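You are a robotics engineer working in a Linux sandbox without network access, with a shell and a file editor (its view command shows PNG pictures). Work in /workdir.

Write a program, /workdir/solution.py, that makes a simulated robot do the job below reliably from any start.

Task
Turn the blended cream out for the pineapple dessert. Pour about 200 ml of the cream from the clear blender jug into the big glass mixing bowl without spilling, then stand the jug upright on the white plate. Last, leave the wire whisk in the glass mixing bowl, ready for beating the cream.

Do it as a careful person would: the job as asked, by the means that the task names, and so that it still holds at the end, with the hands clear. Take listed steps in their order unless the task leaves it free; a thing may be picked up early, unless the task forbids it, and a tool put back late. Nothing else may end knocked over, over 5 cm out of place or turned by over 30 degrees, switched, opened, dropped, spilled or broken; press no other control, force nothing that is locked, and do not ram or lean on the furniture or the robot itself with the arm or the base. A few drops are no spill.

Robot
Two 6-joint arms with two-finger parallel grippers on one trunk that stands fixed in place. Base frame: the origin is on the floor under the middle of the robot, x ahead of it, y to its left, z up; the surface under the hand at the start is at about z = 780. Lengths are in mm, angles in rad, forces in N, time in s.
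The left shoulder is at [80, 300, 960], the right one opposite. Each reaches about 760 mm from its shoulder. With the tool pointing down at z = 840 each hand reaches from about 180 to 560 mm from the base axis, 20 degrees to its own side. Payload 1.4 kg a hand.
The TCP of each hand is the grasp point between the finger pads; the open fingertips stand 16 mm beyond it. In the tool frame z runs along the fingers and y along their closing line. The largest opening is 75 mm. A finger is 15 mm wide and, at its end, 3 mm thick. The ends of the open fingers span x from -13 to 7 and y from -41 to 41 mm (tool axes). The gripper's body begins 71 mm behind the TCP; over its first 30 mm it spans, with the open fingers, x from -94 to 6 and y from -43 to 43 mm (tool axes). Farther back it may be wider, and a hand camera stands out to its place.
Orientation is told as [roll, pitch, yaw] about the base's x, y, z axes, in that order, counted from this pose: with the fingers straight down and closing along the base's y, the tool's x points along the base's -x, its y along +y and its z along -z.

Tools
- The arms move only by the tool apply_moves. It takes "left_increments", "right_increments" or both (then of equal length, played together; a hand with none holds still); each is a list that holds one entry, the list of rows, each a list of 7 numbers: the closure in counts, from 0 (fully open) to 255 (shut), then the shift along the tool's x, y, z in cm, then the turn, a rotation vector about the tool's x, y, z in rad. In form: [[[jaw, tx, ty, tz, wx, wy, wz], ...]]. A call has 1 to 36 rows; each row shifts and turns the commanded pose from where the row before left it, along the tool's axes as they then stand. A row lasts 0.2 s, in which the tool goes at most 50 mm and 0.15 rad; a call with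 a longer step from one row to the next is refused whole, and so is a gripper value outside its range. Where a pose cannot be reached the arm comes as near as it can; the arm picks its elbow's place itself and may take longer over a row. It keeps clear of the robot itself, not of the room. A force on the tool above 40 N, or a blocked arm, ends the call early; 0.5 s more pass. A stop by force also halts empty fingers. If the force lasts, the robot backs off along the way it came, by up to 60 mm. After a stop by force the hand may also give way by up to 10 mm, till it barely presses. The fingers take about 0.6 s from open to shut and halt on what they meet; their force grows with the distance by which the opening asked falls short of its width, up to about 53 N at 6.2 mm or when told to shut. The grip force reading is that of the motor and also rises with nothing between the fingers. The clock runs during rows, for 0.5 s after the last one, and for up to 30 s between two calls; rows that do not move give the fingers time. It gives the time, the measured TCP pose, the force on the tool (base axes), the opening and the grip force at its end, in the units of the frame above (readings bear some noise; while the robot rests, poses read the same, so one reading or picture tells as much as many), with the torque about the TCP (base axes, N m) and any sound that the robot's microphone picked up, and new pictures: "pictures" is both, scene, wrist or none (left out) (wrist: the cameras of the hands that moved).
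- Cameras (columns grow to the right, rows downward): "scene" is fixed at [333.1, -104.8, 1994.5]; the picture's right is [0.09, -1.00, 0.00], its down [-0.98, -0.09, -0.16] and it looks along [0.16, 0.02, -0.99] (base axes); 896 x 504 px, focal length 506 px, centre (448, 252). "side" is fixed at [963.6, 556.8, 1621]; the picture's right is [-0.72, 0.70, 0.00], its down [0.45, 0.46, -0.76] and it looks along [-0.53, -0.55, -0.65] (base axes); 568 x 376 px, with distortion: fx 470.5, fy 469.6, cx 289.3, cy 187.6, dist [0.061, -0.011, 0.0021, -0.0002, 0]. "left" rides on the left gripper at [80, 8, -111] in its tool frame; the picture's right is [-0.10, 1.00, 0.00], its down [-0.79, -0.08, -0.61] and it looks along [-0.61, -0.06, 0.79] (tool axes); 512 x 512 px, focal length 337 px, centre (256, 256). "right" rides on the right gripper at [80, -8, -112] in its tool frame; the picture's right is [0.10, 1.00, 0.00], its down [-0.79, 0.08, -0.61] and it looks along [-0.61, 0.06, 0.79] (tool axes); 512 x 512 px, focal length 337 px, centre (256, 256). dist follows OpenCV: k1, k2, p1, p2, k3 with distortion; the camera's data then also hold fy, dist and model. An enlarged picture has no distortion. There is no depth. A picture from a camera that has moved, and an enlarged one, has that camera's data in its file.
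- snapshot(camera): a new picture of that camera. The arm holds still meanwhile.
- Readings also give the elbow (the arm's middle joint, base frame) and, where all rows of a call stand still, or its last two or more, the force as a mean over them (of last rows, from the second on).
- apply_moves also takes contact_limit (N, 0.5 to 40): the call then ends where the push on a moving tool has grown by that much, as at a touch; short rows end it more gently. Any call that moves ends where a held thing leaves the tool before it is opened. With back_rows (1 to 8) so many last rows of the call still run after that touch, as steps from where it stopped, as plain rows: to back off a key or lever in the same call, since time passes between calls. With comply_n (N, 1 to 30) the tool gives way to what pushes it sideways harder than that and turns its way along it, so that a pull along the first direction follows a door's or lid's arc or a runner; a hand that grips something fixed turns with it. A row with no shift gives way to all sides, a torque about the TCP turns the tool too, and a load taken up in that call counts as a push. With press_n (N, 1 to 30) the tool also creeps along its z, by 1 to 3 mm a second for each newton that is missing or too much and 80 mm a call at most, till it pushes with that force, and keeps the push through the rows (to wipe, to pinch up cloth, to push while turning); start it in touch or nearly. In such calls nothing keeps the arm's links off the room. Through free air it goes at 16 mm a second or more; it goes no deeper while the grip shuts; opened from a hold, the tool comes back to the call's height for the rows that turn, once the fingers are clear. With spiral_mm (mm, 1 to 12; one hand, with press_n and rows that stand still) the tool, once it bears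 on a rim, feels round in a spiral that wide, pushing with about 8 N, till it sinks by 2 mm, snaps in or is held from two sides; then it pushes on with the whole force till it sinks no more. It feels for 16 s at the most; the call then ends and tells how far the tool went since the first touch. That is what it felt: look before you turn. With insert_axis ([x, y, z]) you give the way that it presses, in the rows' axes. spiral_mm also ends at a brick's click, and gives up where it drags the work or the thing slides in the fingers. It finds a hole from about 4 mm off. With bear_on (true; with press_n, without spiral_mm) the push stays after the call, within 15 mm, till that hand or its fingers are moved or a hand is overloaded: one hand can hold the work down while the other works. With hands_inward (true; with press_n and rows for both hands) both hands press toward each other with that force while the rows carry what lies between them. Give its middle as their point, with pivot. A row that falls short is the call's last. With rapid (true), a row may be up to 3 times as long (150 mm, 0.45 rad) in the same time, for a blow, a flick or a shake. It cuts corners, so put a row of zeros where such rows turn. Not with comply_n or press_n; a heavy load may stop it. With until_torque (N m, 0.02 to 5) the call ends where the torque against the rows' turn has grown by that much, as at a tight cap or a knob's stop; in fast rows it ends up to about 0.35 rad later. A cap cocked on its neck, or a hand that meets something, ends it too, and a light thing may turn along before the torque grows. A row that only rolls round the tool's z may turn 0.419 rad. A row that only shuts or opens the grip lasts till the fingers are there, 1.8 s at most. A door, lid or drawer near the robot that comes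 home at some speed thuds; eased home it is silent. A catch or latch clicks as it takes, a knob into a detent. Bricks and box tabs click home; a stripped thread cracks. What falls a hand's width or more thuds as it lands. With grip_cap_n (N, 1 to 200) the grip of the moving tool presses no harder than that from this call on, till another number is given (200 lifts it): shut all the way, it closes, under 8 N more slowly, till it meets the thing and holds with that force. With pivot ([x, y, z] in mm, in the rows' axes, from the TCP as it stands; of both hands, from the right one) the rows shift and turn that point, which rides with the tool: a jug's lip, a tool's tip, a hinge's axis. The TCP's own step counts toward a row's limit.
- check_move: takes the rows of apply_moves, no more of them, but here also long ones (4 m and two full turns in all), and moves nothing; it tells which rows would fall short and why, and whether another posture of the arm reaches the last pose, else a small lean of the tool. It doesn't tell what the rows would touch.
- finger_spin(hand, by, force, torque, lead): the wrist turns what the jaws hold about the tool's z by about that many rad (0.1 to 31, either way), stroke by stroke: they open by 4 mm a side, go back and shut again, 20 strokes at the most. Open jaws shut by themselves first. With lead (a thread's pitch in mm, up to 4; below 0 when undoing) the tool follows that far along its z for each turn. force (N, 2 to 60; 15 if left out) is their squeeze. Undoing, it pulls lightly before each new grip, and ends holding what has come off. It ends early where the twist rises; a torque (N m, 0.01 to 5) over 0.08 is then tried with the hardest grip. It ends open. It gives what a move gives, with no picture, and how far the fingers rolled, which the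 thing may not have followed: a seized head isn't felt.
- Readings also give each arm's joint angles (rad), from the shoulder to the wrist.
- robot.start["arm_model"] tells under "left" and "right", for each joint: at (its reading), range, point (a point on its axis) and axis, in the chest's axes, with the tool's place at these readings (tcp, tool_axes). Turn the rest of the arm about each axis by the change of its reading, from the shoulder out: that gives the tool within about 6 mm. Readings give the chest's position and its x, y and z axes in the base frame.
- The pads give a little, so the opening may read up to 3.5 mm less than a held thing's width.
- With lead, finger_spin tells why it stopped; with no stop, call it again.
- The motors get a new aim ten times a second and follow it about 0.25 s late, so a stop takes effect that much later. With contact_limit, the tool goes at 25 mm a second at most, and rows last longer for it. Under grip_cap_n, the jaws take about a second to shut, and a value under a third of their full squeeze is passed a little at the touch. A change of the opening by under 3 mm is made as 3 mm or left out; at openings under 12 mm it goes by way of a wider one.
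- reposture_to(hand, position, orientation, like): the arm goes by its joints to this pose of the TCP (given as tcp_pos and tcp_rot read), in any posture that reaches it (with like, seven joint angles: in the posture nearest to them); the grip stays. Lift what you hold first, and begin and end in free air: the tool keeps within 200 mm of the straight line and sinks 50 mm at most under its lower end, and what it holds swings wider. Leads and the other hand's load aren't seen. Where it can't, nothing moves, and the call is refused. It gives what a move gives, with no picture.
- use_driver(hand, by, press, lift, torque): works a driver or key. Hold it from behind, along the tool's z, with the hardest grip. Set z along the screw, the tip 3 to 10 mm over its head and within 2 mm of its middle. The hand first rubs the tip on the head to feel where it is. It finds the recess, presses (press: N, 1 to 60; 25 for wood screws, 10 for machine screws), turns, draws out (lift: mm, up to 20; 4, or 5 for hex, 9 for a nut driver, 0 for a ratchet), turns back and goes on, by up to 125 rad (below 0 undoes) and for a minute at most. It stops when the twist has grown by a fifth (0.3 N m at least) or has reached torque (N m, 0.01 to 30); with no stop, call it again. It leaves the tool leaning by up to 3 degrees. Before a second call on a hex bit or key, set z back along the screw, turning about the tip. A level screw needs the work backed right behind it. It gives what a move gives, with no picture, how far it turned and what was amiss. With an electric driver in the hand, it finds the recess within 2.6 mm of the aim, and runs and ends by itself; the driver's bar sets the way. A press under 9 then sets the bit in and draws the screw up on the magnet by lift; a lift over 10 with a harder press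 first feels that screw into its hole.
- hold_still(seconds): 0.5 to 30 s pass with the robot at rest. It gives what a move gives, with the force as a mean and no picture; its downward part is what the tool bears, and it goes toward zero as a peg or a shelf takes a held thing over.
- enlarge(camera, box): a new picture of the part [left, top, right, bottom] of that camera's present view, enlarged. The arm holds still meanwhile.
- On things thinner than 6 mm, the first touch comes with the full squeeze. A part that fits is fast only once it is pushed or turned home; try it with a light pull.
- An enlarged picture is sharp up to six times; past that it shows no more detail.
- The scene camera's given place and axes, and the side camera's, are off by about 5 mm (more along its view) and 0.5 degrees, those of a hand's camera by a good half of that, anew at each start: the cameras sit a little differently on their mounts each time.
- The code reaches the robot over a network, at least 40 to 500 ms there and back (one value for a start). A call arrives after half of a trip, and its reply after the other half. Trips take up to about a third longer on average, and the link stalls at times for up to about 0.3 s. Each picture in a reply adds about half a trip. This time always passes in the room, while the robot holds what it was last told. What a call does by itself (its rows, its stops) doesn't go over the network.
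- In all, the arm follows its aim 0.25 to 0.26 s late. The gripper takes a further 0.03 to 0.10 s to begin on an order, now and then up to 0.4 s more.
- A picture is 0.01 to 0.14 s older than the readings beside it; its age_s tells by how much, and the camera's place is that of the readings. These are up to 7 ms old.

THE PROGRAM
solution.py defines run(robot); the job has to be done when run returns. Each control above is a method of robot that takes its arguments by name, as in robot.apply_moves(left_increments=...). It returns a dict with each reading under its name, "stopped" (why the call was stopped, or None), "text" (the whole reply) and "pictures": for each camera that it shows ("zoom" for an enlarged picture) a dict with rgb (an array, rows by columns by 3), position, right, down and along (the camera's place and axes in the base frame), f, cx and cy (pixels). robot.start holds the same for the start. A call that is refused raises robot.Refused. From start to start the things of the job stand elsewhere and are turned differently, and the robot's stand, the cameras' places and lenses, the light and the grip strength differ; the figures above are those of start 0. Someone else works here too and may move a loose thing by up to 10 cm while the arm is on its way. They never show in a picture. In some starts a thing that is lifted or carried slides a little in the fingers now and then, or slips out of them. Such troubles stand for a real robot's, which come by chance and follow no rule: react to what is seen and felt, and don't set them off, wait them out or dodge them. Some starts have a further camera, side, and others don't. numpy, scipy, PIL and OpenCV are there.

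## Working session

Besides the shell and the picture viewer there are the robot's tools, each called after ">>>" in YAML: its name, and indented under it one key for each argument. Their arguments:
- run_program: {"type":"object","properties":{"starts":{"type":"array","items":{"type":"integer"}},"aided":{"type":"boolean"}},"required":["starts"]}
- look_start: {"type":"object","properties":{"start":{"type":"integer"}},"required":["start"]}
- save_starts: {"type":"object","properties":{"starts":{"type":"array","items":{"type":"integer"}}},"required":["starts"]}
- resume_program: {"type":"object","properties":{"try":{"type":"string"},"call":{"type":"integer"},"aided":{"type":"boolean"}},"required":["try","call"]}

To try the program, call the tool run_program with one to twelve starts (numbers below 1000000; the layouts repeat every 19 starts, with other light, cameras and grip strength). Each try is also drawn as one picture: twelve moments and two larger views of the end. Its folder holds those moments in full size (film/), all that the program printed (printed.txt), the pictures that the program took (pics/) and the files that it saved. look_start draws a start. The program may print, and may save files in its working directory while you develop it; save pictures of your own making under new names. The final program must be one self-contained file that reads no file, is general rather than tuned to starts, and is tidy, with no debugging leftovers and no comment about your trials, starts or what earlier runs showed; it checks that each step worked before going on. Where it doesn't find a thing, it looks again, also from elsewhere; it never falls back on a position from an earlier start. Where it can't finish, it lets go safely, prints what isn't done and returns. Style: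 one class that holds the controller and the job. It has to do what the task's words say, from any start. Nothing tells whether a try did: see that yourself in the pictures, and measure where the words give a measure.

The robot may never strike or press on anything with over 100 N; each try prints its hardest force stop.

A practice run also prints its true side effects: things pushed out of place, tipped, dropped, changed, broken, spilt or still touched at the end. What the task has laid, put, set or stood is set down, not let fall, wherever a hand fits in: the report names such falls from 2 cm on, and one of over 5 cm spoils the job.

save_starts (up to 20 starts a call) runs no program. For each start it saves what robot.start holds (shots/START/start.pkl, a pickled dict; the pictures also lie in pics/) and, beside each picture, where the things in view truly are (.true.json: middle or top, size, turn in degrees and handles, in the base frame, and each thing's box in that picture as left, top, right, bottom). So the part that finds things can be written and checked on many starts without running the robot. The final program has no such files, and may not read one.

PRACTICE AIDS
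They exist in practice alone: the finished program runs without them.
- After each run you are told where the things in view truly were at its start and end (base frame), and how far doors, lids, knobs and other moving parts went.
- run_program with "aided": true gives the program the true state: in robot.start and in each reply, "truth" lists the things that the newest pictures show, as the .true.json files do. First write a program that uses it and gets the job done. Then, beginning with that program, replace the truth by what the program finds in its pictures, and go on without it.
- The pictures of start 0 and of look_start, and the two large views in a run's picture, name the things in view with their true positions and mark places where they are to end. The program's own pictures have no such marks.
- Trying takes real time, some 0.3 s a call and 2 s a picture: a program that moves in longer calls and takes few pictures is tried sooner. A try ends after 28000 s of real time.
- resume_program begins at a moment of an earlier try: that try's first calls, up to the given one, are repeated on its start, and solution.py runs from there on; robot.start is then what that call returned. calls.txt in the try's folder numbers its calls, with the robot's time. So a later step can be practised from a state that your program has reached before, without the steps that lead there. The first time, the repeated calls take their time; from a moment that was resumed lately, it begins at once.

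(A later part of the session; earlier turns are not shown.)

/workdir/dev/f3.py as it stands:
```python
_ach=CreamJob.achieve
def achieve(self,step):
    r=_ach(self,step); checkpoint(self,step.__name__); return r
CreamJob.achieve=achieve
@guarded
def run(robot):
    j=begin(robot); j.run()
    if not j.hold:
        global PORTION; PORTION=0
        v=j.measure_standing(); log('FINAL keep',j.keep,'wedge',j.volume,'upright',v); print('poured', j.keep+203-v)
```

```bash
cd /workdir/dev; wc -l sol.py job.py dbg.py f3.py; cat sol.py
```

```text
  427 sol.py
  794 job.py
   96 dbg.py
   10 f3.py
 1327 total
"""Pour 200 ml of cream from the blender jug into the glass bowl, stand the jug on the plate
and leave the whisk in the bowl.

Things are found by laying their outlines over the camera pictures. The arms are steered in joint
space, with the sag of their soft joints under the jug's weight added to every command.
Lengths are in mm, angles in rad, forces in N, volumes in ml.
"""
from contextlib import suppress
from types import SimpleNamespace

import cv2
import numpy as np
from scipy.ndimage import maximum_filter1d, uniform_filter1d
from scipy.spatial.transform import Rotation

TABLE = 780.0
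PORTION = 200.0
UP = np.array([0.0, 0.0, 1.0])

# ---------------------------------------------------------------- arms

SIDES = {"left": 1, "right": -1}
POINTING_DOWN = np.diag([-1.0, 1.0, -1.0])
LOWER = np.array([-2.583, -1.536, 0.36, -1.536, -1.536, -2.059])
UPPER = np.array([2.583, 2.059, 3.054, 1.536, 1.536, 2.059])
UPPER_ARM, FOREARM, ELBOW_BEND, WRIST, HAND_Z, HAND_X = 264.0, 252.2, 0.2402, 74.0, 166.3, 44.0
STIFFNESS = np.array([80.0, 80.0, 80.0, 10.0, 10.0, 10.0])  # N m per rad
MAX_SAG = 70.0  # a call that ends with the tool much farther from its command counts as blocked
PARKED = np.array([0.0, -0.35, 1.45, 1.45, 0.0, 0.0])
RAISED = np.array([0.0, -0.4, 1.5, 0.5, 0.0, 0.0])
OPEN, AJAR, SHUT = 0, 120, 255


def turn(vector):
    return Rotation.from_rotvec(vector).as_matrix()


def turn_vector(R):
    return Rotation.from_matrix(R).as_rotvec()


def heading(yaw, tilt=0.0):
    """Axes turned about the vertical by yaw, with their x then dipped by tilt."""
    return turn(np.multiply.outer(yaw, UP)) @ turn(np.multiply.outer(tilt, [0.0, 1.0, 0.0]))


def yaw_of(R):
    return np.arctan2(-R[0, 1], R[1, 1])


def tilt_of(R):
    return np.arctan2(-R[2, 0], R[2, 2])


def wrap(angle):
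    return (angle + np.pi) % (2 * np.pi) - np.pi


def ease(n):
    t = np.arange(1, n + 1) / n
    return t * t * (3 - 2 * t)


def forward(side, q):
    """Joint angles (..., 6) -> TCP, tool axes, a point on each joint and each joint's axis."""
    q1, q2, q3, q4, q5, q6 = np.moveaxis(np.asarray(q, float)[..., None], -2, 0)
    out = np.concatenate([np.cos(q1), np.sin(q1), 0 * q1], -1)
    across = np.cross(UP, out)

    def link(angle):
        return np.sin(angle) * out + np.cos(angle) * UP

    base = np.array([60.0, 300.0 * side, 960.0]) + 0 * out
    shoulder = base + 20 * out
    elbow = shoulder + UPPER_ARM * link(q2)
    wrist = elbow + FOREARM * link(q2 + q3 - ELBOW_BEND)
    pitch = q2 + q3 + q4
    hand = wrist + WRIST * link(pitch)
    under = link(pitch + np.pi / 2)
    z = link(pitch) * np.cos(q5) + across * np.sin(q5)
    x = under * np.cos(q6) + np.cross(z, under) * np.sin(q6)
    return (hand + HAND_Z * z + HAND_X * x, np.stack([x, np.cross(z, x), z], -1),
            np.stack([base, shoulder, elbow, wrist, hand, hand], -2),
            np.stack([UP + 0 * out, across, across, across, -under, z], -2))


def inverse(side, p, R):
    """TCP and tool axes -> joint angles and how far they are from a limit or from full stretch."""
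    x, z = R[..., :, 0], R[..., :, 2]
    hand = p - HAND_Z * z - HAND_X * x - [60.0, 300.0 * side, 960.0]
    q1 = np.arctan2(hand[..., 1], hand[..., 0])
    out = np.stack([np.cos(q1), np.sin(q1), 0 * q1], -1)
    q5 = np.arcsin(np.clip((z * np.cross(UP, out)).sum(-1), -1, 1))
    pitch = wrap(np.arctan2((z * out).sum(-1), z[..., 2]) - np.pi / 2) + np.pi / 2
    under = np.cos(pitch)[..., None] * out - np.sin(pitch)[..., None] * UP
    q6 = np.arctan2((np.cross(under, x) * z).sum(-1), (under * x).sum(-1))
    reach = np.hypot(hand[..., 0], hand[..., 1]) - 20 - WRIST * np.sin(pitch)
    height = hand[..., 2] - WRIST * np.cos(pitch)
    span = np.hypot(reach, height)
    cosine = (span ** 2 - UPPER_ARM ** 2 - FOREARM ** 2) / (2 * UPPER_ARM * FOREARM)
    bend = np.arccos(np.clip(cosine, -1, 0.98))
    q2 = np.arctan2(reach, height) - np.arctan2(FOREARM * np.sin(bend), UPPER_ARM + FOREARM * np.cos(bend))
    q3 = bend + ELBOW_BEND
    q = np.stack([q1, q2, q3, pitch - q2 - q3, q5, q6], -1)
    return q, np.minimum(np.minimum(q - LOWER, UPPER - q).min(-1), (UPPER_ARM + FOREARM - span) / 60)


def counter_sag(side, q, weight, centre):
    """Joint angles to command so that the arm stands at q with a weight at centre (tool axes)."""
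    p, R, points, axes = forward(side, q)
    lever = ((p + R @ centre)[..., None, :] - points) / 1000
    return q + np.cross(axes, lever)[..., 2] * np.asarray(weight)[..., None] / STIFFNESS


def hand_balls(side):
    """Balls (x, y, z, radius in tool axes) that enclose a hand and its camera."""
    pairs = [(-3, 22, 8, 9), (-10, 25, -12, 16), (-20, 29, -38, 22), (-22, 34, -58, 22), (-66, 34, -58, 22),
             (-20, 30, -85, 28), (-68, 30, -85, 28)]
    return np.array([(x, s * y, z, r) for x, y, z, r in pairs for s in (1, -1)]
                    + [(-44, 0, -125, 36), (-44, 0, -166, 45), (-95, 0, -166, 35), (80, 8 * side, -114, 15),
                       (40, 0, -120, 14)], float)


def place(points, origin, R):
    return origin[..., None, :] + points[:, :3] @ np.swapaxes(R, -1, -2)


def gaps(centres, radii, posts):
    """Sideways and upward gaps between balls and upright cylinders (x, y, radius, top)."""
    aside = np.hypot(centres[..., None, 0] - posts[:, 0], centres[..., None, 1] - posts[:, 1]) - posts[:, 2]
    return aside - radii[:, None], centres[..., None, 2] - posts[:, 3] - radii[:, None]


def clearance(side, q, posts, carried=np.zeros((0, 4))):
    """Least gap between the cylinders and the arm with the balls that it carries."""
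    p, R, points, _ = forward(side, q)
    balls = np.vstack([hand_balls(side), carried])
    t = np.linspace(0.25, 1, 4)[:, None]
    links = [points[..., k, None, :] * (1 - t) + points[..., k + 1, None, :] * t for k in (1, 2)]
    centres = np.concatenate([place(balls, p, R)] + links, -2)
    return np.maximum(*gaps(centres, np.r_[balls[:, 3], np.full(8, 42.0)], posts)).min((-1, -2))


# ---------------------------------------------------------------- pictures

BLUE, EDGE, PALE, WIRE = range(4)  # a blue line, any edge, an edge from warm to pale, a thin line
DIRECTIONS = 12


def project(picture, points):
    """Column, row and pixels per mm of points in a picture."""
    d = points - picture["position"]
    z = np.maximum(d @ picture["along"], 1.0)
    x, y = d @ picture["right"] / z, d @ picture["down"] / z
    if picture.get("dist") is not None:
        k1, k2, p1, p2, k3 = picture["dist"]
        r2 = np.minimum(x * x + y * y, 1.5)
        gain = 1 + r2 * (k1 + r2 * (k2 + r2 * k3))
        x, y = (x * gain + 2 * p1 * x * y + p2 * (r2 + 2 * x * x), y * gain + p1 * (r2 + 2 * y * y) + 2 * p2 * x * y)
    f = picture["f"]
    return picture["cx"] + f * x - 0.5, picture["cy"] + picture.get("fy", f) * y - 0.5, f / z


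def blur(image, width):
    return cv2.GaussianBlur(image, (0, 0), float(width))


def slopes(image):
    return cv2.Sobel(image, -1, 1, 0, scale=1 / 8), cv2.Sobel(image, -1, 0, 1, scale=1 / 8)


def curvatures(image):
    dx, dy = slopes(image)
    return np.stack([*slopes(dx), slopes(dy)[1]], -1)


def line_maps(picture, near):
    """How much each pixel looks like a piece of outline: [coarse to fine, kind, direction, row, column]."""
    scale = min(float(project(picture, near)[2]), 2.5)
    light = np.log(picture["rgb"].astype(np.float32) + 15)
    tint = light[..., 2] - light[..., 0]
    thickness = max(0.7, 1.1 * scale)
    grey, hue = slopes(blur(light.mean(-1), 0.7)), slopes(blur(tint, 1.0))
    blue, thin = curvatures(blur(tint, thickness)), curvatures(blur(light.mean(-1), 0.7 * thickness))
    steep = np.hypot(*slopes(blur(light.mean(-1), 1.5 * thickness)))
    maps = np.zeros((3, 4, DIRECTIONS, tint.shape[0] + 2, tint.shape[1] + 2), np.float16)
    for k in range(DIRECTIONS):
        c, s = float(np.cos(np.pi * k / DIRECTIONS)), float(np.sin(np.pi * k / DIRECTIONS))
        across, along = (np.array(w, np.float32) for w in ([c * c, 2 * c * s, s * s], [s * s, -2 * c * s, c * c]))
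        ridge = np.maximum(-(blue @ across) - np.abs(blue @ along), 0) * (thickness ** 2 + 1)
        wire = np.maximum((np.abs(thin @ across) - 2 * np.abs(thin @ along)) * (thickness + 0.5) - 1.3 * steep, 0)
        warming = c * hue[0] + s * hue[1]
        edge = np.maximum(np.hypot(c * grey[0] + s * grey[1], 2 * warming)
                          - 2 * np.hypot(c * grey[1] - s * grey[0], 2 * (c * hue[1] - s * hue[0])), 0)
        signs = ridge / (ridge + 0.04), edge / (edge + 0.03), np.tanh(warming / 0.04), wire / (wire + 0.02)
        for kind, sign in enumerate(signs):
            clutter = 0.7 * cv2.blur(cv2.blur(sign, (21, 21)), (21, 21))
            for level, width in enumerate((max(2.0, 3.0 * scale), max(1.2, 1.3 * scale), 0.6)):
                maps[level, kind, k, 1:-1, 1:-1] = blur(sign, width) - clutter
    return maps


def stroke(points, kind, weight, aside=0.0):
    """Outline rows for a polyline; aside shifts it sideways in the picture, as the flank of a tube."""
    n = len(points) - 1
    aside = np.broadcast_to(aside, n + 1)
    return np.c_[points[:-1], points[1:], aside[:-1], aside[1:], np.full(n, kind), np.full(n, weight / n)]


def flanks(points, radius, weight):
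    return np.vstack([stroke(points, EDGE, weight / 2, s * np.asarray(radius)) for s in (1, -1)])


def circle(radius, height, n=48):
    a = np.linspace(0, 2 * np.pi, n + 1)
    radius = radius / np.cos(np.pi / n)
    return np.c_[radius * np.cos(a), radius * np.sin(a), height + 0 * a]


def divide(corners, n):
    corners = np.array(corners, float)
    way = np.r_[0, np.cumsum(np.linalg.norm(np.diff(corners, axis=0), axis=1))]
    return np.stack([np.interp(np.linspace(0, way[-1], n + 1), way, c) for c in corners.T], 1)


def trace(picture, outline, origins, axes):
    """Column, row and normal direction of each piece of an outline, for many poses."""
    u0, v0, scale = project(picture, place(outline, origins, axes))
    u1, v1, _ = project(picture, place(outline[:, 3:], origins, axes))
    du, dv = u1 - u0, v1 - v0
    scale = scale / (np.hypot(du, dv) + 1e-6)
    aside, flare = scale * (outline[:, 6] + outline[:, 7]) / 2, scale * (outline[:, 7] - outline[:, 6])
    return (u0 + u1) / 2 - dv * aside, (v0 + v1) / 2 + du * aside, np.arctan2(dv * flare - du, dv + du * flare)


def match(picture, maps, outline, origins, axes):
    """How well the outline lies on the picture in each of the poses."""
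    u, v, normal = trace(picture, outline, origins, axes)
    k = np.rint(normal * (DIRECTIONS / np.pi)).astype(int)
    kind = outline[:, 8].astype(int)
    row, column = (np.clip(a + 1.5, 0, n - 1).astype(int) for a, n in zip((v, u), maps.shape[2:]))
    found = maps[kind, k % DIRECTIONS, row, column].astype(np.float32)
    return np.where((kind == PALE) & (k % (2 * DIRECTIONS) >= DIRECTIONS), -found, found) @ outline[:, 9]


def fit(picture, outline, origin, R, spread, rng, tries=6000, keep=3):
    """The pose near the given one in which the outline matches best.

    spread holds the doubt in x, y, z and in the turns about them; a wide one is searched evenly."""
    maps, spread = picture["maps"], np.array(spread, float)
    pivot = np.average(outline[:, :3], 0, np.abs(outline[:, 9]))
    wide = spread > [45, 45, 45, 1.5, 1.5, 1.5]

    def poses(x):
        x = x * spread
        axes = turn(x[:, 3:] * [1, 1, 0]) @ turn(x[:, 3:] * UP) @ R
        return origin + R @ pivot + x[:, :3] - axes @ pivot, axes

    def value(x, level):
        return match(picture, maps[level], outline, *poses(x)) - 0.002 * (x * x) @ ~wide

    seeds = np.where(wide, rng.uniform(-1, 1, (tries, 6)), rng.normal(size=(tries, 6)))
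    promise = np.concatenate([value(x, 0) for x in np.array_split(seeds, tries // 500)])
    step = np.minimum(1, np.array([10, 10, 10, 0.12, 0.12, 0.12]) / spread)
    results = []
    for _ in range(keep):
        x, cover = seeds[promise.argmax()], np.diag(step ** 2)
        promise[np.linalg.norm((seeds - x) / step, axis=1) < 3] = -np.inf
        for level in [0] * 6 + [1] * 7 + [2] * 7:
            trials = x + rng.normal(size=(200, 6)) @ np.linalg.cholesky(cover + 1e-10 * np.eye(6)).T
            best = trials[np.argsort(-value(trials, level))[:18]]
            cover = 0.35 * cover + 0.78 * (best - x).T @ (best - x) / len(best)
            x = best.mean(0)
        results.append((value(x[None], 2)[0], x))
    score, x = max(results, key=lambda result: result[0])
    origins, axes = poses(x[None])
    return SimpleNamespace(origin=origins[0], R=axes[0], score=score, picture=picture)


# ---------------------------------------------------------------- the things, each in its own axes

# Jug: origin under its middle, x toward the spout. Whisk: origin at its middle, x toward the wires.
HANDLE = [(-72, 0, 203), (-101, 0, 201), (-108.5, 0, 196), (-113, 0, 187), (-110, 0, 111), (-93.5, 0, 75),
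          (-60, 0, 68.5)]
LIP = np.array([83.0, 0.0, 220.0])
JUG_CENTRE = np.array([-8.0, 0.0, 85.0])
JUG_WEIGHT = 5.8
JUG_FLOOR, JUG_BORE, JUG_TAPER, SPOUT_ROOT = 18.0, 46.0, 0.113, 188.0
JUG_BALLS = np.vstack([np.c_[circle(r - 8, h, 12)[1:], np.full(12, 8.0)]
                       for r, h in ((47, 8), (54, 60), (61, 115), (67, 170), (74, 213))]
                      + [np.c_[divide(HANDLE, 7), np.full(8, 9.0)], [(76, 0, 213, 8)]])
BOWL_RADIUS, BOWL_HEIGHT = 116.0, 101.0
PLATE_FLOOR = 7.0
WHISK_HEIGHT, WHISK_SLOPE = 19.7, -0.073
WHISK_BALLS = np.array([(-130, 0, 0, 14), (-95, 0, 0, 14), (-60, 0, 0, 14), (-25, 0, 0, 14), (10, 0, 0, 14),
                        (45, 0, 0, 20), (82, 0, 0, 28), (117, 0, 0, 28)], float)


def jug_outline():
    rim = circle(73.8 + 9 * np.exp(-(wrap(np.linspace(0, 2 * np.pi, 65)) / 0.22) ** 2), 220, 64)
    return np.vstack([stroke(circle(69.8, 202.5), BLUE, 0.35), stroke(rim, BLUE, 0.17), stroke(rim, EDGE, 0.1),
                      stroke(circle(47, 17.5, 32), EDGE, 0.08), stroke(circle(46.5, -3.5, 32), EDGE, 0.08),
                      flanks(divide(HANDLE, 24), 8.1, 0.19),
                      flanks(divide([(0, 0, 21), (0, 0, 195)], 10), np.linspace(50, 69.5, 11), 0.07)])


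def bowl_outline():
    axis = divide([(0, 0, 10), (0, 0, 90)], 12)
    rings = ((114.5, 99, 64, 0.15), (47.5, 3, 32, 0.12), (65, 6, 32, 0.15))
    return np.vstack([stroke(circle(r, h, n), EDGE, weight) for r, h, n, weight in rings]
                     + [flanks(circle(116.2, 100, 64), 2.4, 0.43),
                        flanks(axis, np.interp(axis[:, 2], [10, 37, 63, 90], [68, 92, 104.5, 111.5]), 0.15)])


def plate_outline():
    return np.vstack([stroke(circle(99.9, 19, 64), kind, 0.5) for kind in (EDGE, PALE)])


def steel_outline(weight):
    """The whisk's handle: pale steel whose flanks mirror the table."""
    axis = divide([(-131, 0, 0), (-24, 0, 0)], 14)
    return np.vstack([flanks(axis, 10, 0.43 * weight), stroke(axis, PALE, 0.28 * weight, 8),
                      stroke(axis[::-1], PALE, 0.28 * weight, 8)])


def whisk_outline():
    x = np.array([-14, 15, 40, 60, 78, 92, 104, 115, 124, 131, 137])
    r = np.array([4.5, 9.5, 15.7, 21, 24.7, 26, 25.2, 22.3, 18, 12, 3])
    wires = [stroke(np.c_[x, r * np.cos(a), r * np.sin(a)], WIRE, 0.15) for a in np.arange(10) * np.pi / 5]
    ends = [stroke(circle(9, end, 8)[:, [2, 0, 1]], EDGE, 0.03) for end in (-133, -21)]
    bare = [flanks(divide([(a, 0, 0), (b, 0, 0)], 4), aside, -0.08) for a, b, aside in
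            ((-200, -155, 10), (-200, -155, 20), (-110, -10, 26), (160, 205, 10), (160, 205, 24))]
    return np.vstack(wires + ends + bare + [steel_outline(0.3)])


def handle_outline():
    """What a hand's camera sees of the whisk from close by."""
    return np.vstack([steel_outline(0.7), stroke(divide([(-136, 7, 0), (-136, -7, 0)], 4), PALE, 0.15),
                      stroke(circle(9.5, -25, 12)[3:10, ::-1] * [1, 1, -1], EDGE, 0.06),
                      flanks(divide([(-16, 0, 0), (25, 0, 0)], 5), np.linspace(4.5, 12, 6), 0.1),
                      flanks(divide([(-175, 0, 0), (-145, 0, 0)], 4), 9, -0.1)])


# middle, size: what an enlarged picture has to show; sure: the least match that counts as seen;
# rise: the doubt in height; spin: the doubt in yaw; region: x, y and how far round that to search.
THINGS = {
    "jug": SimpleNamespace(outline=jug_outline(), middle=[-10, 0, 115], size=170, sure=0.25,
                           rise=6, spin=np.pi, region=(620, 20, 220, 280)),
    "bowl": SimpleNamespace(outline=bowl_outline(), middle=[0, 0, 55], size=150, sure=0.16,
                            rise=4, spin=0.001, region=(590, -260, 200, 280)),
    "plate": SimpleNamespace(outline=plate_outline(), middle=[0, 0, 15], size=135, sure=0.33,
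                             rise=6, spin=0.001, region=(540, 280, 210, 260)),
    "whisk": SimpleNamespace(outline=whisk_outline(), middle=[0, 0, 0], size=190, sure=0.23,
                             rise=1, spin=np.pi, region=(460, -20, 150, 260)),
    "handle": SimpleNamespace(outline=handle_outline(), middle=[-80, 0, 0], sure=0.29),
}


def jug_radius(level):
    return JUG_BORE + JUG_TAPER * (level - JUG_FLOOR)


def jug_volume(level):
    return np.pi / (3000 * JUG_TAPER) * (jug_radius(level) ** 3 - JUG_BORE ** 3)


def cream_heights(up, level, share, angle):
    """How far along the jug's axis a level surface lies, at a share of the bore and an angle round it."""
    slope = share * (up[0] * np.cos(angle) + up[1] * np.sin(angle))
    return (level - jug_radius(0) * slope) / (up[2] + JUG_TAPER * slope)


def cream_volume(up, level):
    """Volume under a surface at this level above the jug's origin; up is the vertical in the jug's axes."""
    heights = cream_heights(up, level, np.sqrt((np.arange(40)[:, None] + 0.5) / 40), np.arange(72) * np.pi / 36)
    return jug_volume(np.maximum(heights, JUG_FLOOR)).mean()


def cream_outline(up, level):
    angles = np.linspace(-np.pi, np.pi, 241)
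    heights = cream_heights(up, level, 1.0, angles)
    shore = np.c_[jug_radius(heights) * np.cos(angles), jug_radius(heights) * np.sin(angles), heights]
    shore = shore[heights > JUG_FLOOR]
    return stroke(divide(np.vstack([shore, shore[:1]]), 120), EDGE, 1.0)


def lip_of(pose):
    """Where the lip is for a pose (x, y, z, yaw, tilt) of the jug."""
    return pose[:3] + heading(*pose[3:]) @ LIP


def volume_kept(tilt):
    """How much cream stays behind the spout at this tilt."""
    up = heading(0.0, tilt)[2]
    return cream_volume(up, up @ [jug_radius(SPOUT_ROOT), 0, SPOUT_ROOT])


def tilt_to_keep(volume):
    tilts = np.radians(np.arange(83, 50, -0.5))
    return np.interp(volume, [volume_kept(tilt) for tilt in tilts], tilts)


def grip_on_jug(way, point, pitch, past, top, around=0.0):
    """A grip, in the jug's axes, for fingers that come along its wall and close across it.

    Its approach lists how far before and above the grip the hand halts on its way there."""
    R = heading(way * np.pi / 2, pitch - np.pi / 2) @ POINTING_DOWN
    return SimpleNamespace(thing="jug", point=heading(around) @ (point + past * R[:, 2]), axes=heading(around) @ R,
                           approach=((85, top), (85, min(top, 50)), (62, min(top, 24)), (42, 10), (0, 0)))


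def grip_on_whisk(flip, lean, roll):
    """A grip from above on the whisk's handle, with the fingertips just on the table."""
    R = turn([roll, 0, 0]) @ heading(0.0, lean - WHISK_SLOPE) @ heading(flip) @ POINTING_DOWN
    return SimpleNamespace(thing="whisk", point=np.array([-97.0, 0, 0]) - (2 + 6 * abs(lean)) * R[:, 2], axes=R,
                           approach=((110, 30), (100, 0), (50, 0), (22, 0), (0, 0)),
                           liking=1 - 0.5 * abs(lean) - abs(roll))


WHISK_GRIPS = [grip_on_whisk(flip, lean, roll) for roll in (0.0, 0.25, -0.25)
               for flip, leans in ((0.0, (0, 0.3, -0.3, -0.55)), (np.pi, (0, 0.3, -0.3, 0.55))) for lean in leans]
# To lift the jug, one finger goes through its handle; to turn it where it stands, its rim is pinched.
HANDLE_GRIPS = [grip_on_jug(way, (-111, 0, 148), 0.09, 12, 190) for way in (1, -1)]
RIM_GRIPS = [grip_on_jug(way, (-72, 0, 215), 0.5, 8, 45, np.radians(around))
             for way in (1, -1) for around in (*range(45, 155, 15), *range(-45, -155, -15))]
HOVER = 30.0
REST_TILT = 1.0  # at this tilt the jug's lip is over the bowl and no cream runs yet
```

```bash
cd /workdir/dev; sed -n 1,400p job.py
```

```text
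class CreamJob:
    def __init__(self, robot):
        self.robot = robot
        self.reading = robot.start
        self.cameras = robot.start["pictures"]
        self.rng = np.random.default_rng(0)
        self.arms = {}
        for name, side in SIDES.items():
            arm = SimpleNamespace(name=name, side=side, jaw=OPEN, load=0.0, centre=np.zeros(3))
            self.arms[name] = arm
            self.resync(arm)
        self.seen = {}  # origin and axes of each thing, as the scene camera has them
        self.hold = None  # how the jug sits in a hand
        self.scores = {}  # how well each thing matched when it was last found
        self.tried = []  # grips that have been tried on the whisk
        self.volume = 270.0  # cream in the jug
        self.keep = None  # cream that is to stay in the jug
        self.back = 700.0  # beyond this x the table is taken to be crowded

    # ------------------------------------------------------------ moving an arm

    def pose(self, arm):
        rpy = self.reading[arm.name + "_tcp_rot"]
        return np.array(self.reading[arm.name + "_tcp_pos"]), Rotation.from_euler("xyz", rpy).as_matrix() @ POINTING_DOWN

    def joints(self, arm):
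        return inverse(arm.side, *self.pose(arm))[0]

    def gap(self, arm):
        return self.reading[arm.name + "_finger_gap"]

    def resync(self, arm):
        """Work out from where the arm stands, with its load, what it is commanded to."""
        arm.aim, arm.trim = self.joints(arm), np.zeros(6)
        arm.command = forward(arm.side, counter_sag(arm.side, arm.aim, arm.load, arm.centre))[:2]

    def play(self, arm, path, load=None, jaw=None):
        """Run through joint angles, one row each, bearing the given weights. False if stopped."""
        arm.jaw = arm.jaw if jaw is None else jaw
        path = np.array(path)
        load = np.broadcast_to(arm.load if load is None else load, len(path))
        commands = np.clip(counter_sag(arm.side, path, load, arm.centre) + arm.trim, LOWER + 0.015, UPPER - 0.015)
        targets, turns = forward(arm.side, commands)[:2]
        sags = np.linalg.norm(targets - forward(arm.side, path)[0], axis=1)
        p, R = arm.command
        steps = []
        for target, axes, sag, weight in zip(targets, turns, sags, load):
            swing = turn_vector(R.T @ axes)
            n = int(max(np.linalg.norm(target - p) / 48, np.linalg.norm(swing) / 0.145)) + 1
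            shift = (target - p) / n
            for _ in range(n):
                row = [arm.jaw, *(R.T @ shift / 10).tolist(), *(swing / n).tolist()]
                p, R = p + shift, R @ turn(swing / n)
                steps.append((row, (p, R), sag, weight))
        arm.aim = path[-1]
        while steps:
            n = len(steps)
            if n > 36:
                n = min(range(36, 3, -1), key=lambda k: max(steps[k - 1][2], MAX_SAG - 15))
            rows = [[step[0] for step in steps[:n]]]
            self.reading = self.robot.apply_moves(**{arm.name + "_increments": rows}, pictures="none")
            arm.command, arm.load, steps = steps[n - 1][1], steps[n - 1][3], steps[n:]
            if self.reading["stopped"]:
                self.resync(arm)
                return False
        return True

    def straight(self, arm, p, R=None, step=20.0, jaw=None):
        p0, R0 = forward(arm.side, arm.aim)[:2]
        swing = turn_vector(R0.T @ (R0 if R is None else R))
        t = ease(int(1.5 * max(np.linalg.norm(p - p0) / step, np.linalg.norm(swing) / 0.1)) + 2)[:, None]
        return self.play(arm, inverse(arm.side, p0 + (p - p0) * t, R0 @ turn(swing * t))[0], jaw=jaw)

    def set_jaw(self, arm, jaw):
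        return self.play(arm, [arm.aim] * 8, jaw=jaw)

    def trim(self, arm):
        """Make up for the part of the way that the joints' friction has held back."""
        arm.trim = np.clip(arm.trim + 0.7 * (arm.aim - self.joints(arm)), -0.05, 0.05)

    def posts(self, *but):
        """The crowded back of the table and the things of the job, as upright cylinders (x, y, radius, top)."""
        rows = [(self.back + 1e4, 0, 1e4, TABLE + 95), (self.back + 65 + 1e4, 0, 1e4, TABLE + 155)]
        shapes = {"bowl": [(0, BOWL_RADIUS, BOWL_HEIGHT)], "plate": [(0, 100, 20)],
                  "jug": [(4, 80, 221), (-105, 18, 212)],
                  "whisk": [(x, r + 4, WHISK_HEIGHT + r - WHISK_SLOPE * x) for x, _, _, r in WHISK_BALLS]}
        for name, (origin, R) in self.seen.items():
            if name not in but:
                rows += [(*(origin + x * R[:, 0])[:2], r, TABLE + top) for x, r, top in shapes[name]]
        return np.array(rows, float)

    def travel(self, arm, goal, jaw=None, carried=np.zeros((0, 4))):
        """Swing to the joint angles goal, over the top of whatever is in the way."""
        def raised(q):
            return np.r_[q[0], RAISED[1:4], q[4:]]

        def drawn_in(q):
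            return np.r_[q[0], RAISED[1:]]

        start, posts, ways = arm.aim, self.posts(), []
        for stops in ([], [raised((start + goal) / 2)], [raised(start), raised(goal)], [drawn_in(start), drawn_in(goal)]):
            corners = [start, *stops, goal]
            path = np.vstack([a + (b - a) * ease(int(np.abs(b - a).max() / 0.08) + 2)[:, None]
                              for a, b in zip(corners, corners[1:])])
            room = clearance(arm.side, path, posts, carried)
            ways.append((min(room.min() - min(room[0], room[-1], 55) + 5, 0), path))
        arm.trim = np.zeros(6)
        if not self.play(arm, max(ways, key=lambda way: way[0])[1], jaw=jaw):
            raise RuntimeError(f"the {arm.name} arm was stopped on its way")

    def park(self, arm):
        self.travel(arm, PARKED, AJAR)

    # ------------------------------------------------------------ looking

    def picture(self, camera, near, size=None):
        """A new picture with its line maps; with a size, enlarged to that much round the point near."""
        if size is None:
            picture = self.robot.snapshot(camera=camera)["pictures"][camera]
        else:
            whole = (self.robot.snapshot(camera=camera)["pictures"] if camera in SIDES else self.cameras)[camera]
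            u, v, scale = project(whole, near)
            rows, columns = whole["rgb"].shape[:2]
            half = min(size * scale, rows / 2 - 1)
            u, v = np.clip(u, half, columns - half), np.clip(v, half, rows - half)
            box = [int(edge) for edge in (u - half, v - half, u + half, v + half)]
            picture = self.robot.enlarge(camera=camera, box=box)["pictures"]["zoom"]
        return {**picture, "maps": line_maps(picture, near)}

    def look(self, name, origin, R, spread, camera="scene", tries=6000, share=1.0, enlarge=True):
        """Fit a thing that is about in this pose, with at least a share of it in view. None if it isn't there."""
        thing = THINGS[name]
        picture = self.picture(camera, origin + R @ thing.middle, thing.size if enlarge else None)
        found = fit(picture, thing.outline, origin, R, spread, self.rng, tries)
        return found if found.score > thing.sure * share else None

    @staticmethod
    def resting(name, origin, yaw):
        if name == "whisk":
            return np.r_[origin[:2], TABLE + WHISK_HEIGHT], heading(yaw, WHISK_SLOPE)
        return np.r_[origin[:2], TABLE], heading(yaw)

    def overlook(self, arm, spot):
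        """Aim a hand's camera at a spot on the table, from high up."""
        out = spot[:2] - [60, 300 * arm.side]
        pitch = np.pi / 2 + np.arctan2(390, np.linalg.norm(out) - 110) + 0.27
        bend = min(pitch - 1.1, 1.45)
        self.travel(arm, np.array([np.arctan2(out[1], out[0]), pitch - 1.45 - bend, 1.45, bend, 0, 0]), OPEN)

    def look_again(self, name, rough):
        """Make sure of a rough find in an enlarged picture of the scene camera."""
        thing = THINGS[name]
        spread = [30, 30, thing.rise, 0.008, 0.008, min(thing.spin, 0.15)]
        return self.look(name, *self.resting(name, rough.origin, yaw_of(rough.R)), spread, tries=12000)

    def scan(self, name, camera, centre, half_x, half_y):
        """The best match of a thing, turned any way, on a part of the table."""
        thing = THINGS[name]
        centre, R = self.resting(name, centre, 0.0)
        picture = self.picture(camera, centre + thing.middle, None if camera in SIDES else half_y + thing.size - 80)
        doubt = [10, 0.05, 0.05] if camera in SIDES else [5, 0.008, 0.008]
        return fit(picture, thing.outline, centre, R, [half_x, half_y, *doubt, thing.spin], self.rng, 60000, 8)

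    def search(self, name):
        """Hunt for a thing all over its part of the table, with one camera after another."""
        thing = THINGS[name]
        x, y, half_x, half_y = thing.region
        near, far = ("left", "right") if y > 100 else ("right", "left")
        views = [("scene", 0), (near, 0)] if name in ("jug", "plate") else [(near, 0), ("scene", 0)]
        for camera, aside in views + [("side", 0), (near, 130), (near, -130), (far, 0)]:
            arm = self.arms.get(camera)
            if camera not in self.cameras or arm and arm.jaw == SHUT:
                continue
            if arm:
                self.overlook(arm, np.array([x - 20, y + aside]))
            rough = self.scan(name, camera, np.array([x, y]), half_x, half_y)
            if arm:
                self.park(arm)
            found = self.look_again(name, rough) if rough.score > 0.8 * thing.sure else None
            if found:
                return found
            if arm and name == "whisk" and rough.score > 1.4 * thing.sure:
                return rough  # the scene camera may not have it in view
        return None

    def locate(self, name):
        """Find a thing anew: where it last stood, else near there, else anywhere. Returns the fit."""
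        finds = []

        def best():
            return max(filter(None, finds), key=lambda find: find.score, default=None)

        def matches_like_before(share):
            return best() and best().score > share * self.scores[name]

        if name in self.seen:
            finds.append(self.look(name, *self.seen[name], [12, 12, THINGS[name].rise, 0.008, 0.008, 0.05]))
            if not matches_like_before(0.8):
                finds.append(self.look_again(name, self.scan(name, "scene", self.seen[name][0], 120, 120)))
        if not matches_like_before(0.55):
            finds.append(self.search(name))
        found = best()
        if not found:
            raise RuntimeError(f"the {name} is nowhere to be seen")
        self.seen[name], self.scores[name] = self.resting(name, found.origin, yaw_of(found.R)), found.score
        return found

    def confirm(self, name):
        """Make sure that a thing still stands where the present move expects it."""
        before = self.seen[name][0]
        if np.linalg.norm((self.locate(name).origin - before)[:2]) > (12 if name == "plate" else 20):
            raise RuntimeError(f"the {name} has been moved")

    @staticmethod
    def measure_cream(jugs, up=None):
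        """Volume of the cream at rest, from its shore line in fitted pictures of the jug, and how well that shows."""
        grid, total = np.arange(15.0, 450.0), 0.0
        for jug in jugs:
            vertical = jug.R[2] if up is None else up
            levels = np.arange(-20.0, 90.0, 0.2)
            volumes = np.array([cream_volume(vertical, level) for level in levels])
            levels, volumes = levels[volumes > 10], volumes[volumes > 10]
            signs = [match(jug.picture, jug.picture["maps"][2], cream_outline(vertical, level),
                           jug.origin[None], jug.R[None])[0] for level in levels]
            total = total + np.interp(grid, volumes, np.convolve(signs, np.hanning(7) / 3, "same"))
        return float(grid[total.argmax()]), total.max()

    def measure_standing(self):
        """Read the level in the standing jug with the scene camera and with both hands' cameras."""
        jugs = [self.locate("jug")]
        origin, R = self.seen["jug"]
        for arm in self.arms.values():
            self.overlook(arm, origin)
            rough = self.look("jug", origin, R, [25, 25, 15, 0.05, 0.05, 0.05], arm.name, 20000, 0.6, False)
            jugs.append(rough and self.look("jug", rough.origin, rough.R, [4, 4, 4, 0.02, 0.02, 0.02], arm.name, share=0.6))
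            self.park(arm)
        volume, plainness = self.measure_cream(filter(None, jugs), UP)
        if plainness < 0.25 or volume < 0.8 * PORTION:
            raise RuntimeError("no portion of cream shows in the jug")
        return volume

    # ------------------------------------------------------------ planning for the jug

    def weight(self):
        return JUG_WEIGHT + 0.0098 * self.volume

    @staticmethod
    def hand_at(arm, grip, origins, axes, before=0.0, above=0.0):
        """Joint angles and their margin for a grip on the jug in these poses."""
        R = axes @ grip.axes
        return inverse(arm.side, origins + axes @ grip.point - before * R[..., 2] + above * UP, R)

    def approach_ease(self, arm, grip, origins, axes, posts=None):
        """Positive where a hand can come down and take a thing in these poses; the more the better."""
        posts, worst = self.posts(grip.thing) if posts is None else posts, 1.0
        for before, above in grip.approach:
            q, margin = self.hand_at(arm, grip, origins, axes, before, above)
            room = clearance(arm.side, q, posts)
            worst = np.minimum(worst, np.minimum((margin - 0.12) / 0.2, (room - 6) / 25))
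        return worst

    def bearing_ease(self, arm, grip, origins, axes):
        """Positive where an arm can hold the jug still in the air; the more the better."""
        q, margin = self.hand_at(arm, grip, origins, axes)
        command = counter_sag(arm.side, q, self.weight(), grip.axes.T @ (JUG_CENTRE - grip.point))
        sag = np.linalg.norm(forward(arm.side, command)[0] - forward(arm.side, q)[0], axis=-1)
        return np.minimum(np.minimum((margin - 0.14) / 0.2, (MAX_SAG - sag) / 20), 1.0)

    def headroom(self, arm, grip, origins, axes, aside=22.0):
        """By how much the jug and the hand on it would have to rise to pass over everything."""
        balls = hand_balls(arm.side)
        balls = np.vstack([JUG_BALLS, np.c_[place(balls, grip.point, grip.axes), balls[:, 3]]])
        beside, over = gaps(place(balls, origins, axes), balls[:, 3], self.posts("jug"))
        beside[..., :2] += aside
        return np.where(beside < aside, 20 - over, 0).max((-1, -2)).clip(0)

    def route(self, arm, grip, start, goal):
        """Poses (x, y, z, yaw, tilt) that take the jug from start to goal clear of everything."""
        goal = np.r_[goal[:3], start[3] + wrap(goal[3] - start[3]), goal[4]]
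        change = np.abs(goal - start)
        n = int(np.clip(max(np.linalg.norm(change[:3]) / 14, np.hypot(*change[3:]) / 0.06), 5, 21))
        way = start + (goal - start) * np.r_[0, ease(n)][:, None]
        axes = heading(way[:, 3], way[:, 4])
        lowest = (place(JUG_BALLS, way[:, :3], axes)[..., 2] - JUG_BALLS[:, 3]).min(-1)
        rise = np.maximum(self.headroom(arm, grip, way[:, :3], axes), TABLE + HOVER - lowest)
        way[:, 2] += uniform_filter1d(maximum_filter1d(rise, 5), 5)

        def shift(a, b):
            return a + (b - a) * ease(int(min(np.ceil(abs(b[2] - a[2]) / 8 - 0.2), 6)) or 1)[:, None]

        return np.vstack([shift(start, way[0]), way[1:], shift(way[-1], goal)])

    def best_goal(self, arm, grip, start, goals, merit):
        """Of these poses of the jug, the one of most merit to which the arm can carry it."""
        for k in np.argsort(-merit)[:25]:
            if merit[k] <= 0:
                break
            if start is None:
                return goals[k]
            way = self.route(arm, grip, start, goals[k])
            q, margin = self.hand_at(arm, grip, way[:, :3], heading(way[:, 3], way[:, 4]))
            if margin.min() > 0.03 and np.abs(np.diff(q, axis=0)).max() < 0.45:
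                return goals[k]
        return None

    def over_bowl(self, yaw, tilt):
        """Pose of the jug with its lip a little short of the bowl's middle, as low as the rim allows."""
        yaw, tilt = np.broadcast_arrays(yaw, tilt)
        height = BOWL_HEIGHT + 20 + 95 / np.tan(np.minimum(tilt, 1.35) + 0.11)
        lip = self.seen["bowl"][0] - 25 * heading(yaw)[..., 0] + height[..., None] * UP
        return np.concatenate([lip - heading(yaw, tilt) @ LIP, yaw[..., None], tilt[..., None]], -1)

    def pouring_goal(self, arm, grip, start=None):
        yaws, merit = np.radians(np.arange(-180, 180, 5.0)), 1.0
        for tilt in (1.45, 1.25, REST_TILT):
            goals = self.over_bowl(yaws, tilt)
            origins, axes = goals[:, :3], heading(yaws, goals[:, 4])
            blocked = self.headroom(arm, grip, origins, axes, 5.0) > 12
            merit = np.minimum(merit, self.bearing_ease(arm, grip, origins, axes) - 9 * blocked)
        return self.best_goal(arm, grip, start, goals, merit)

    def plate_goal(self, arm, grip, start=None):
        yaws = np.radians(np.arange(-180, 180, 5.0))
        origins, axes = self.seen["plate"][0] + PLATE_FLOOR * UP + 0 * yaws[:, None], heading(yaws)
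        merit = np.minimum(self.approach_ease(arm, grip, origins, axes),
                           self.bearing_ease(arm, grip, origins + HOVER * UP, axes))
        return self.best_goal(arm, grip, start, np.c_[origins + HOVER * UP, yaws, 0 * yaws], merit)

    def swapping_goal(self, arm, grip, start, takers):
        """A free place on the table where this hand can leave the jug to one of the takers."""
        x, y, yaws = (a.ravel() for a in np.meshgrid(np.arange(500, 700, 25.0), np.arange(-125, 230, 25.0),
                                                     np.radians(np.arange(-180, 180, 10.0))))
        origins, axes = np.c_[x, y, TABLE + 0 * x], heading(yaws)
        merit = self.approach_ease(arm, grip, origins, axes)
        origins, axes, yaws, merit = (a[merit > 0] for a in (origins, axes, yaws, merit))
        room = np.maximum(*gaps(place(JUG_BALLS, origins, axes), JUG_BALLS[:, 3], self.posts("jug"))).min((-1, -2))
        merit = np.min([merit, (room - 22) / 25,
                        np.max([self.approach_ease(*taker, origins, axes) for taker in takers], 0)], 0)
        merit *= np.where(self.bearing_ease(arm, grip, origins + HOVER * UP, axes) > 0, 1.0, 0.5)
        merit /= 1 + np.linalg.norm(origins[:, :2] - start[:2], axis=1) / 1000
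        return self.best_goal(arm, grip, start, np.c_[origins + HOVER * UP, yaws, 0 * yaws], merit)

    def best_turn(self, takers):
        """Arm, grip on the rim and angle that best bring the handle round to one of the takers."""
        origin, R = self.seen["jug"]
        best = (0.0, None)
        for way in (1, -1):
            angles = way * np.radians(np.arange(0, 180, 5.0))
            origins, axes = origin + 0 * angles[:, None], heading(angles) @ R
            balls = place(JUG_BALLS[-9:], origins, axes)
            room = np.maximum(*gaps(balls, JUG_BALLS[-9:, 3], self.posts("jug"))).min((-1, -2))
            free = np.minimum.accumulate(room) >= min(room[0] - 3, 12)
            handy = free * np.max([self.approach_ease(*taker, origins, axes) for taker in takers], 0)
            worth = handy.clip(0, 0.7) / (1 + np.abs(angles))
            worth = np.max([np.r_[worth[k:], np.zeros(k)] * (0.3 / (1 + k) if k else 1) for k in range(len(worth))], 0)
            for arm in self.arms.values():
                for grip in RIM_GRIPS:
                    merit = worth * np.minimum.accumulate(self.approach_ease(arm, grip, origins, axes))
                    k = 2 + merit[2:].argmax()
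                    if merit[k] > best[0]:
                        best = (merit[k], (arm, grip, angles[k]))
        return best[1]

    # ------------------------------------------------------------ handling the jug

    def sight(self, arm, grip, origin, R, first):
        """The pose of a thing as the camera of the approaching hand has it. None if it isn't there."""
        if grip.thing == "jug":
            spread = [18, 18, 12, 0.07, 0.07, 0.07] if first else [6, 6, 6, 0.02, 0.02, 0.02]
            found = self.look("jug", origin, R, spread, arm.name, 12000, 0.5, False)
            return found and (found.origin, found.R)
        spread = [28, 28, 2, 0.015, 0.015, 0.08] if first else [4, 4, 2, 0.015, 0.015, 0.02]
        found = self.look("handle", origin, R, spread, arm.name, 30000, enlarge=False)
        if not found or np.linalg.norm(found.origin - origin) > 50:
            return None
        return np.r_[found.origin[:2], origin[2]], heading(yaw_of(found.R), WHISK_SLOPE)

    def reach_for(self, arm, grip):
        """Bring the open fingers to a grip on a thing, guided by the hand's camera. False if it has moved."""
        origin, R = self.seen[grip.thing]
        self.travel(arm, self.hand_at(arm, grip, origin, R, *grip.approach[0])[0], AJAR)
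        if grip.thing == "jug":
            if not self.look("jug", origin, R, [4, 4, 4, 0.008, 0.008, 0.02], share=0.6):
                self.park(arm)
                return False
            origin = origin + 10 * UP
        for k, ((gap, above), step) in enumerate(zip(grip.approach[1:], (35, 18, 12, 10))):
            axes = R @ grip.axes
            went = self.straight(arm, origin + R @ grip.point - gap * axes[:, 2] + above * UP, axes, step)
            pose = went and (self.sight(arm, grip, origin, R, k == 0) if k < 2 else (origin, R))
            if not pose:
                self.withdraw(arm, np.array(grip.approach[k::-1]) - (gap, above))
                return False
            origin, R = pose
            if k in (1, 2):
                self.trim(arm)
        return True
```

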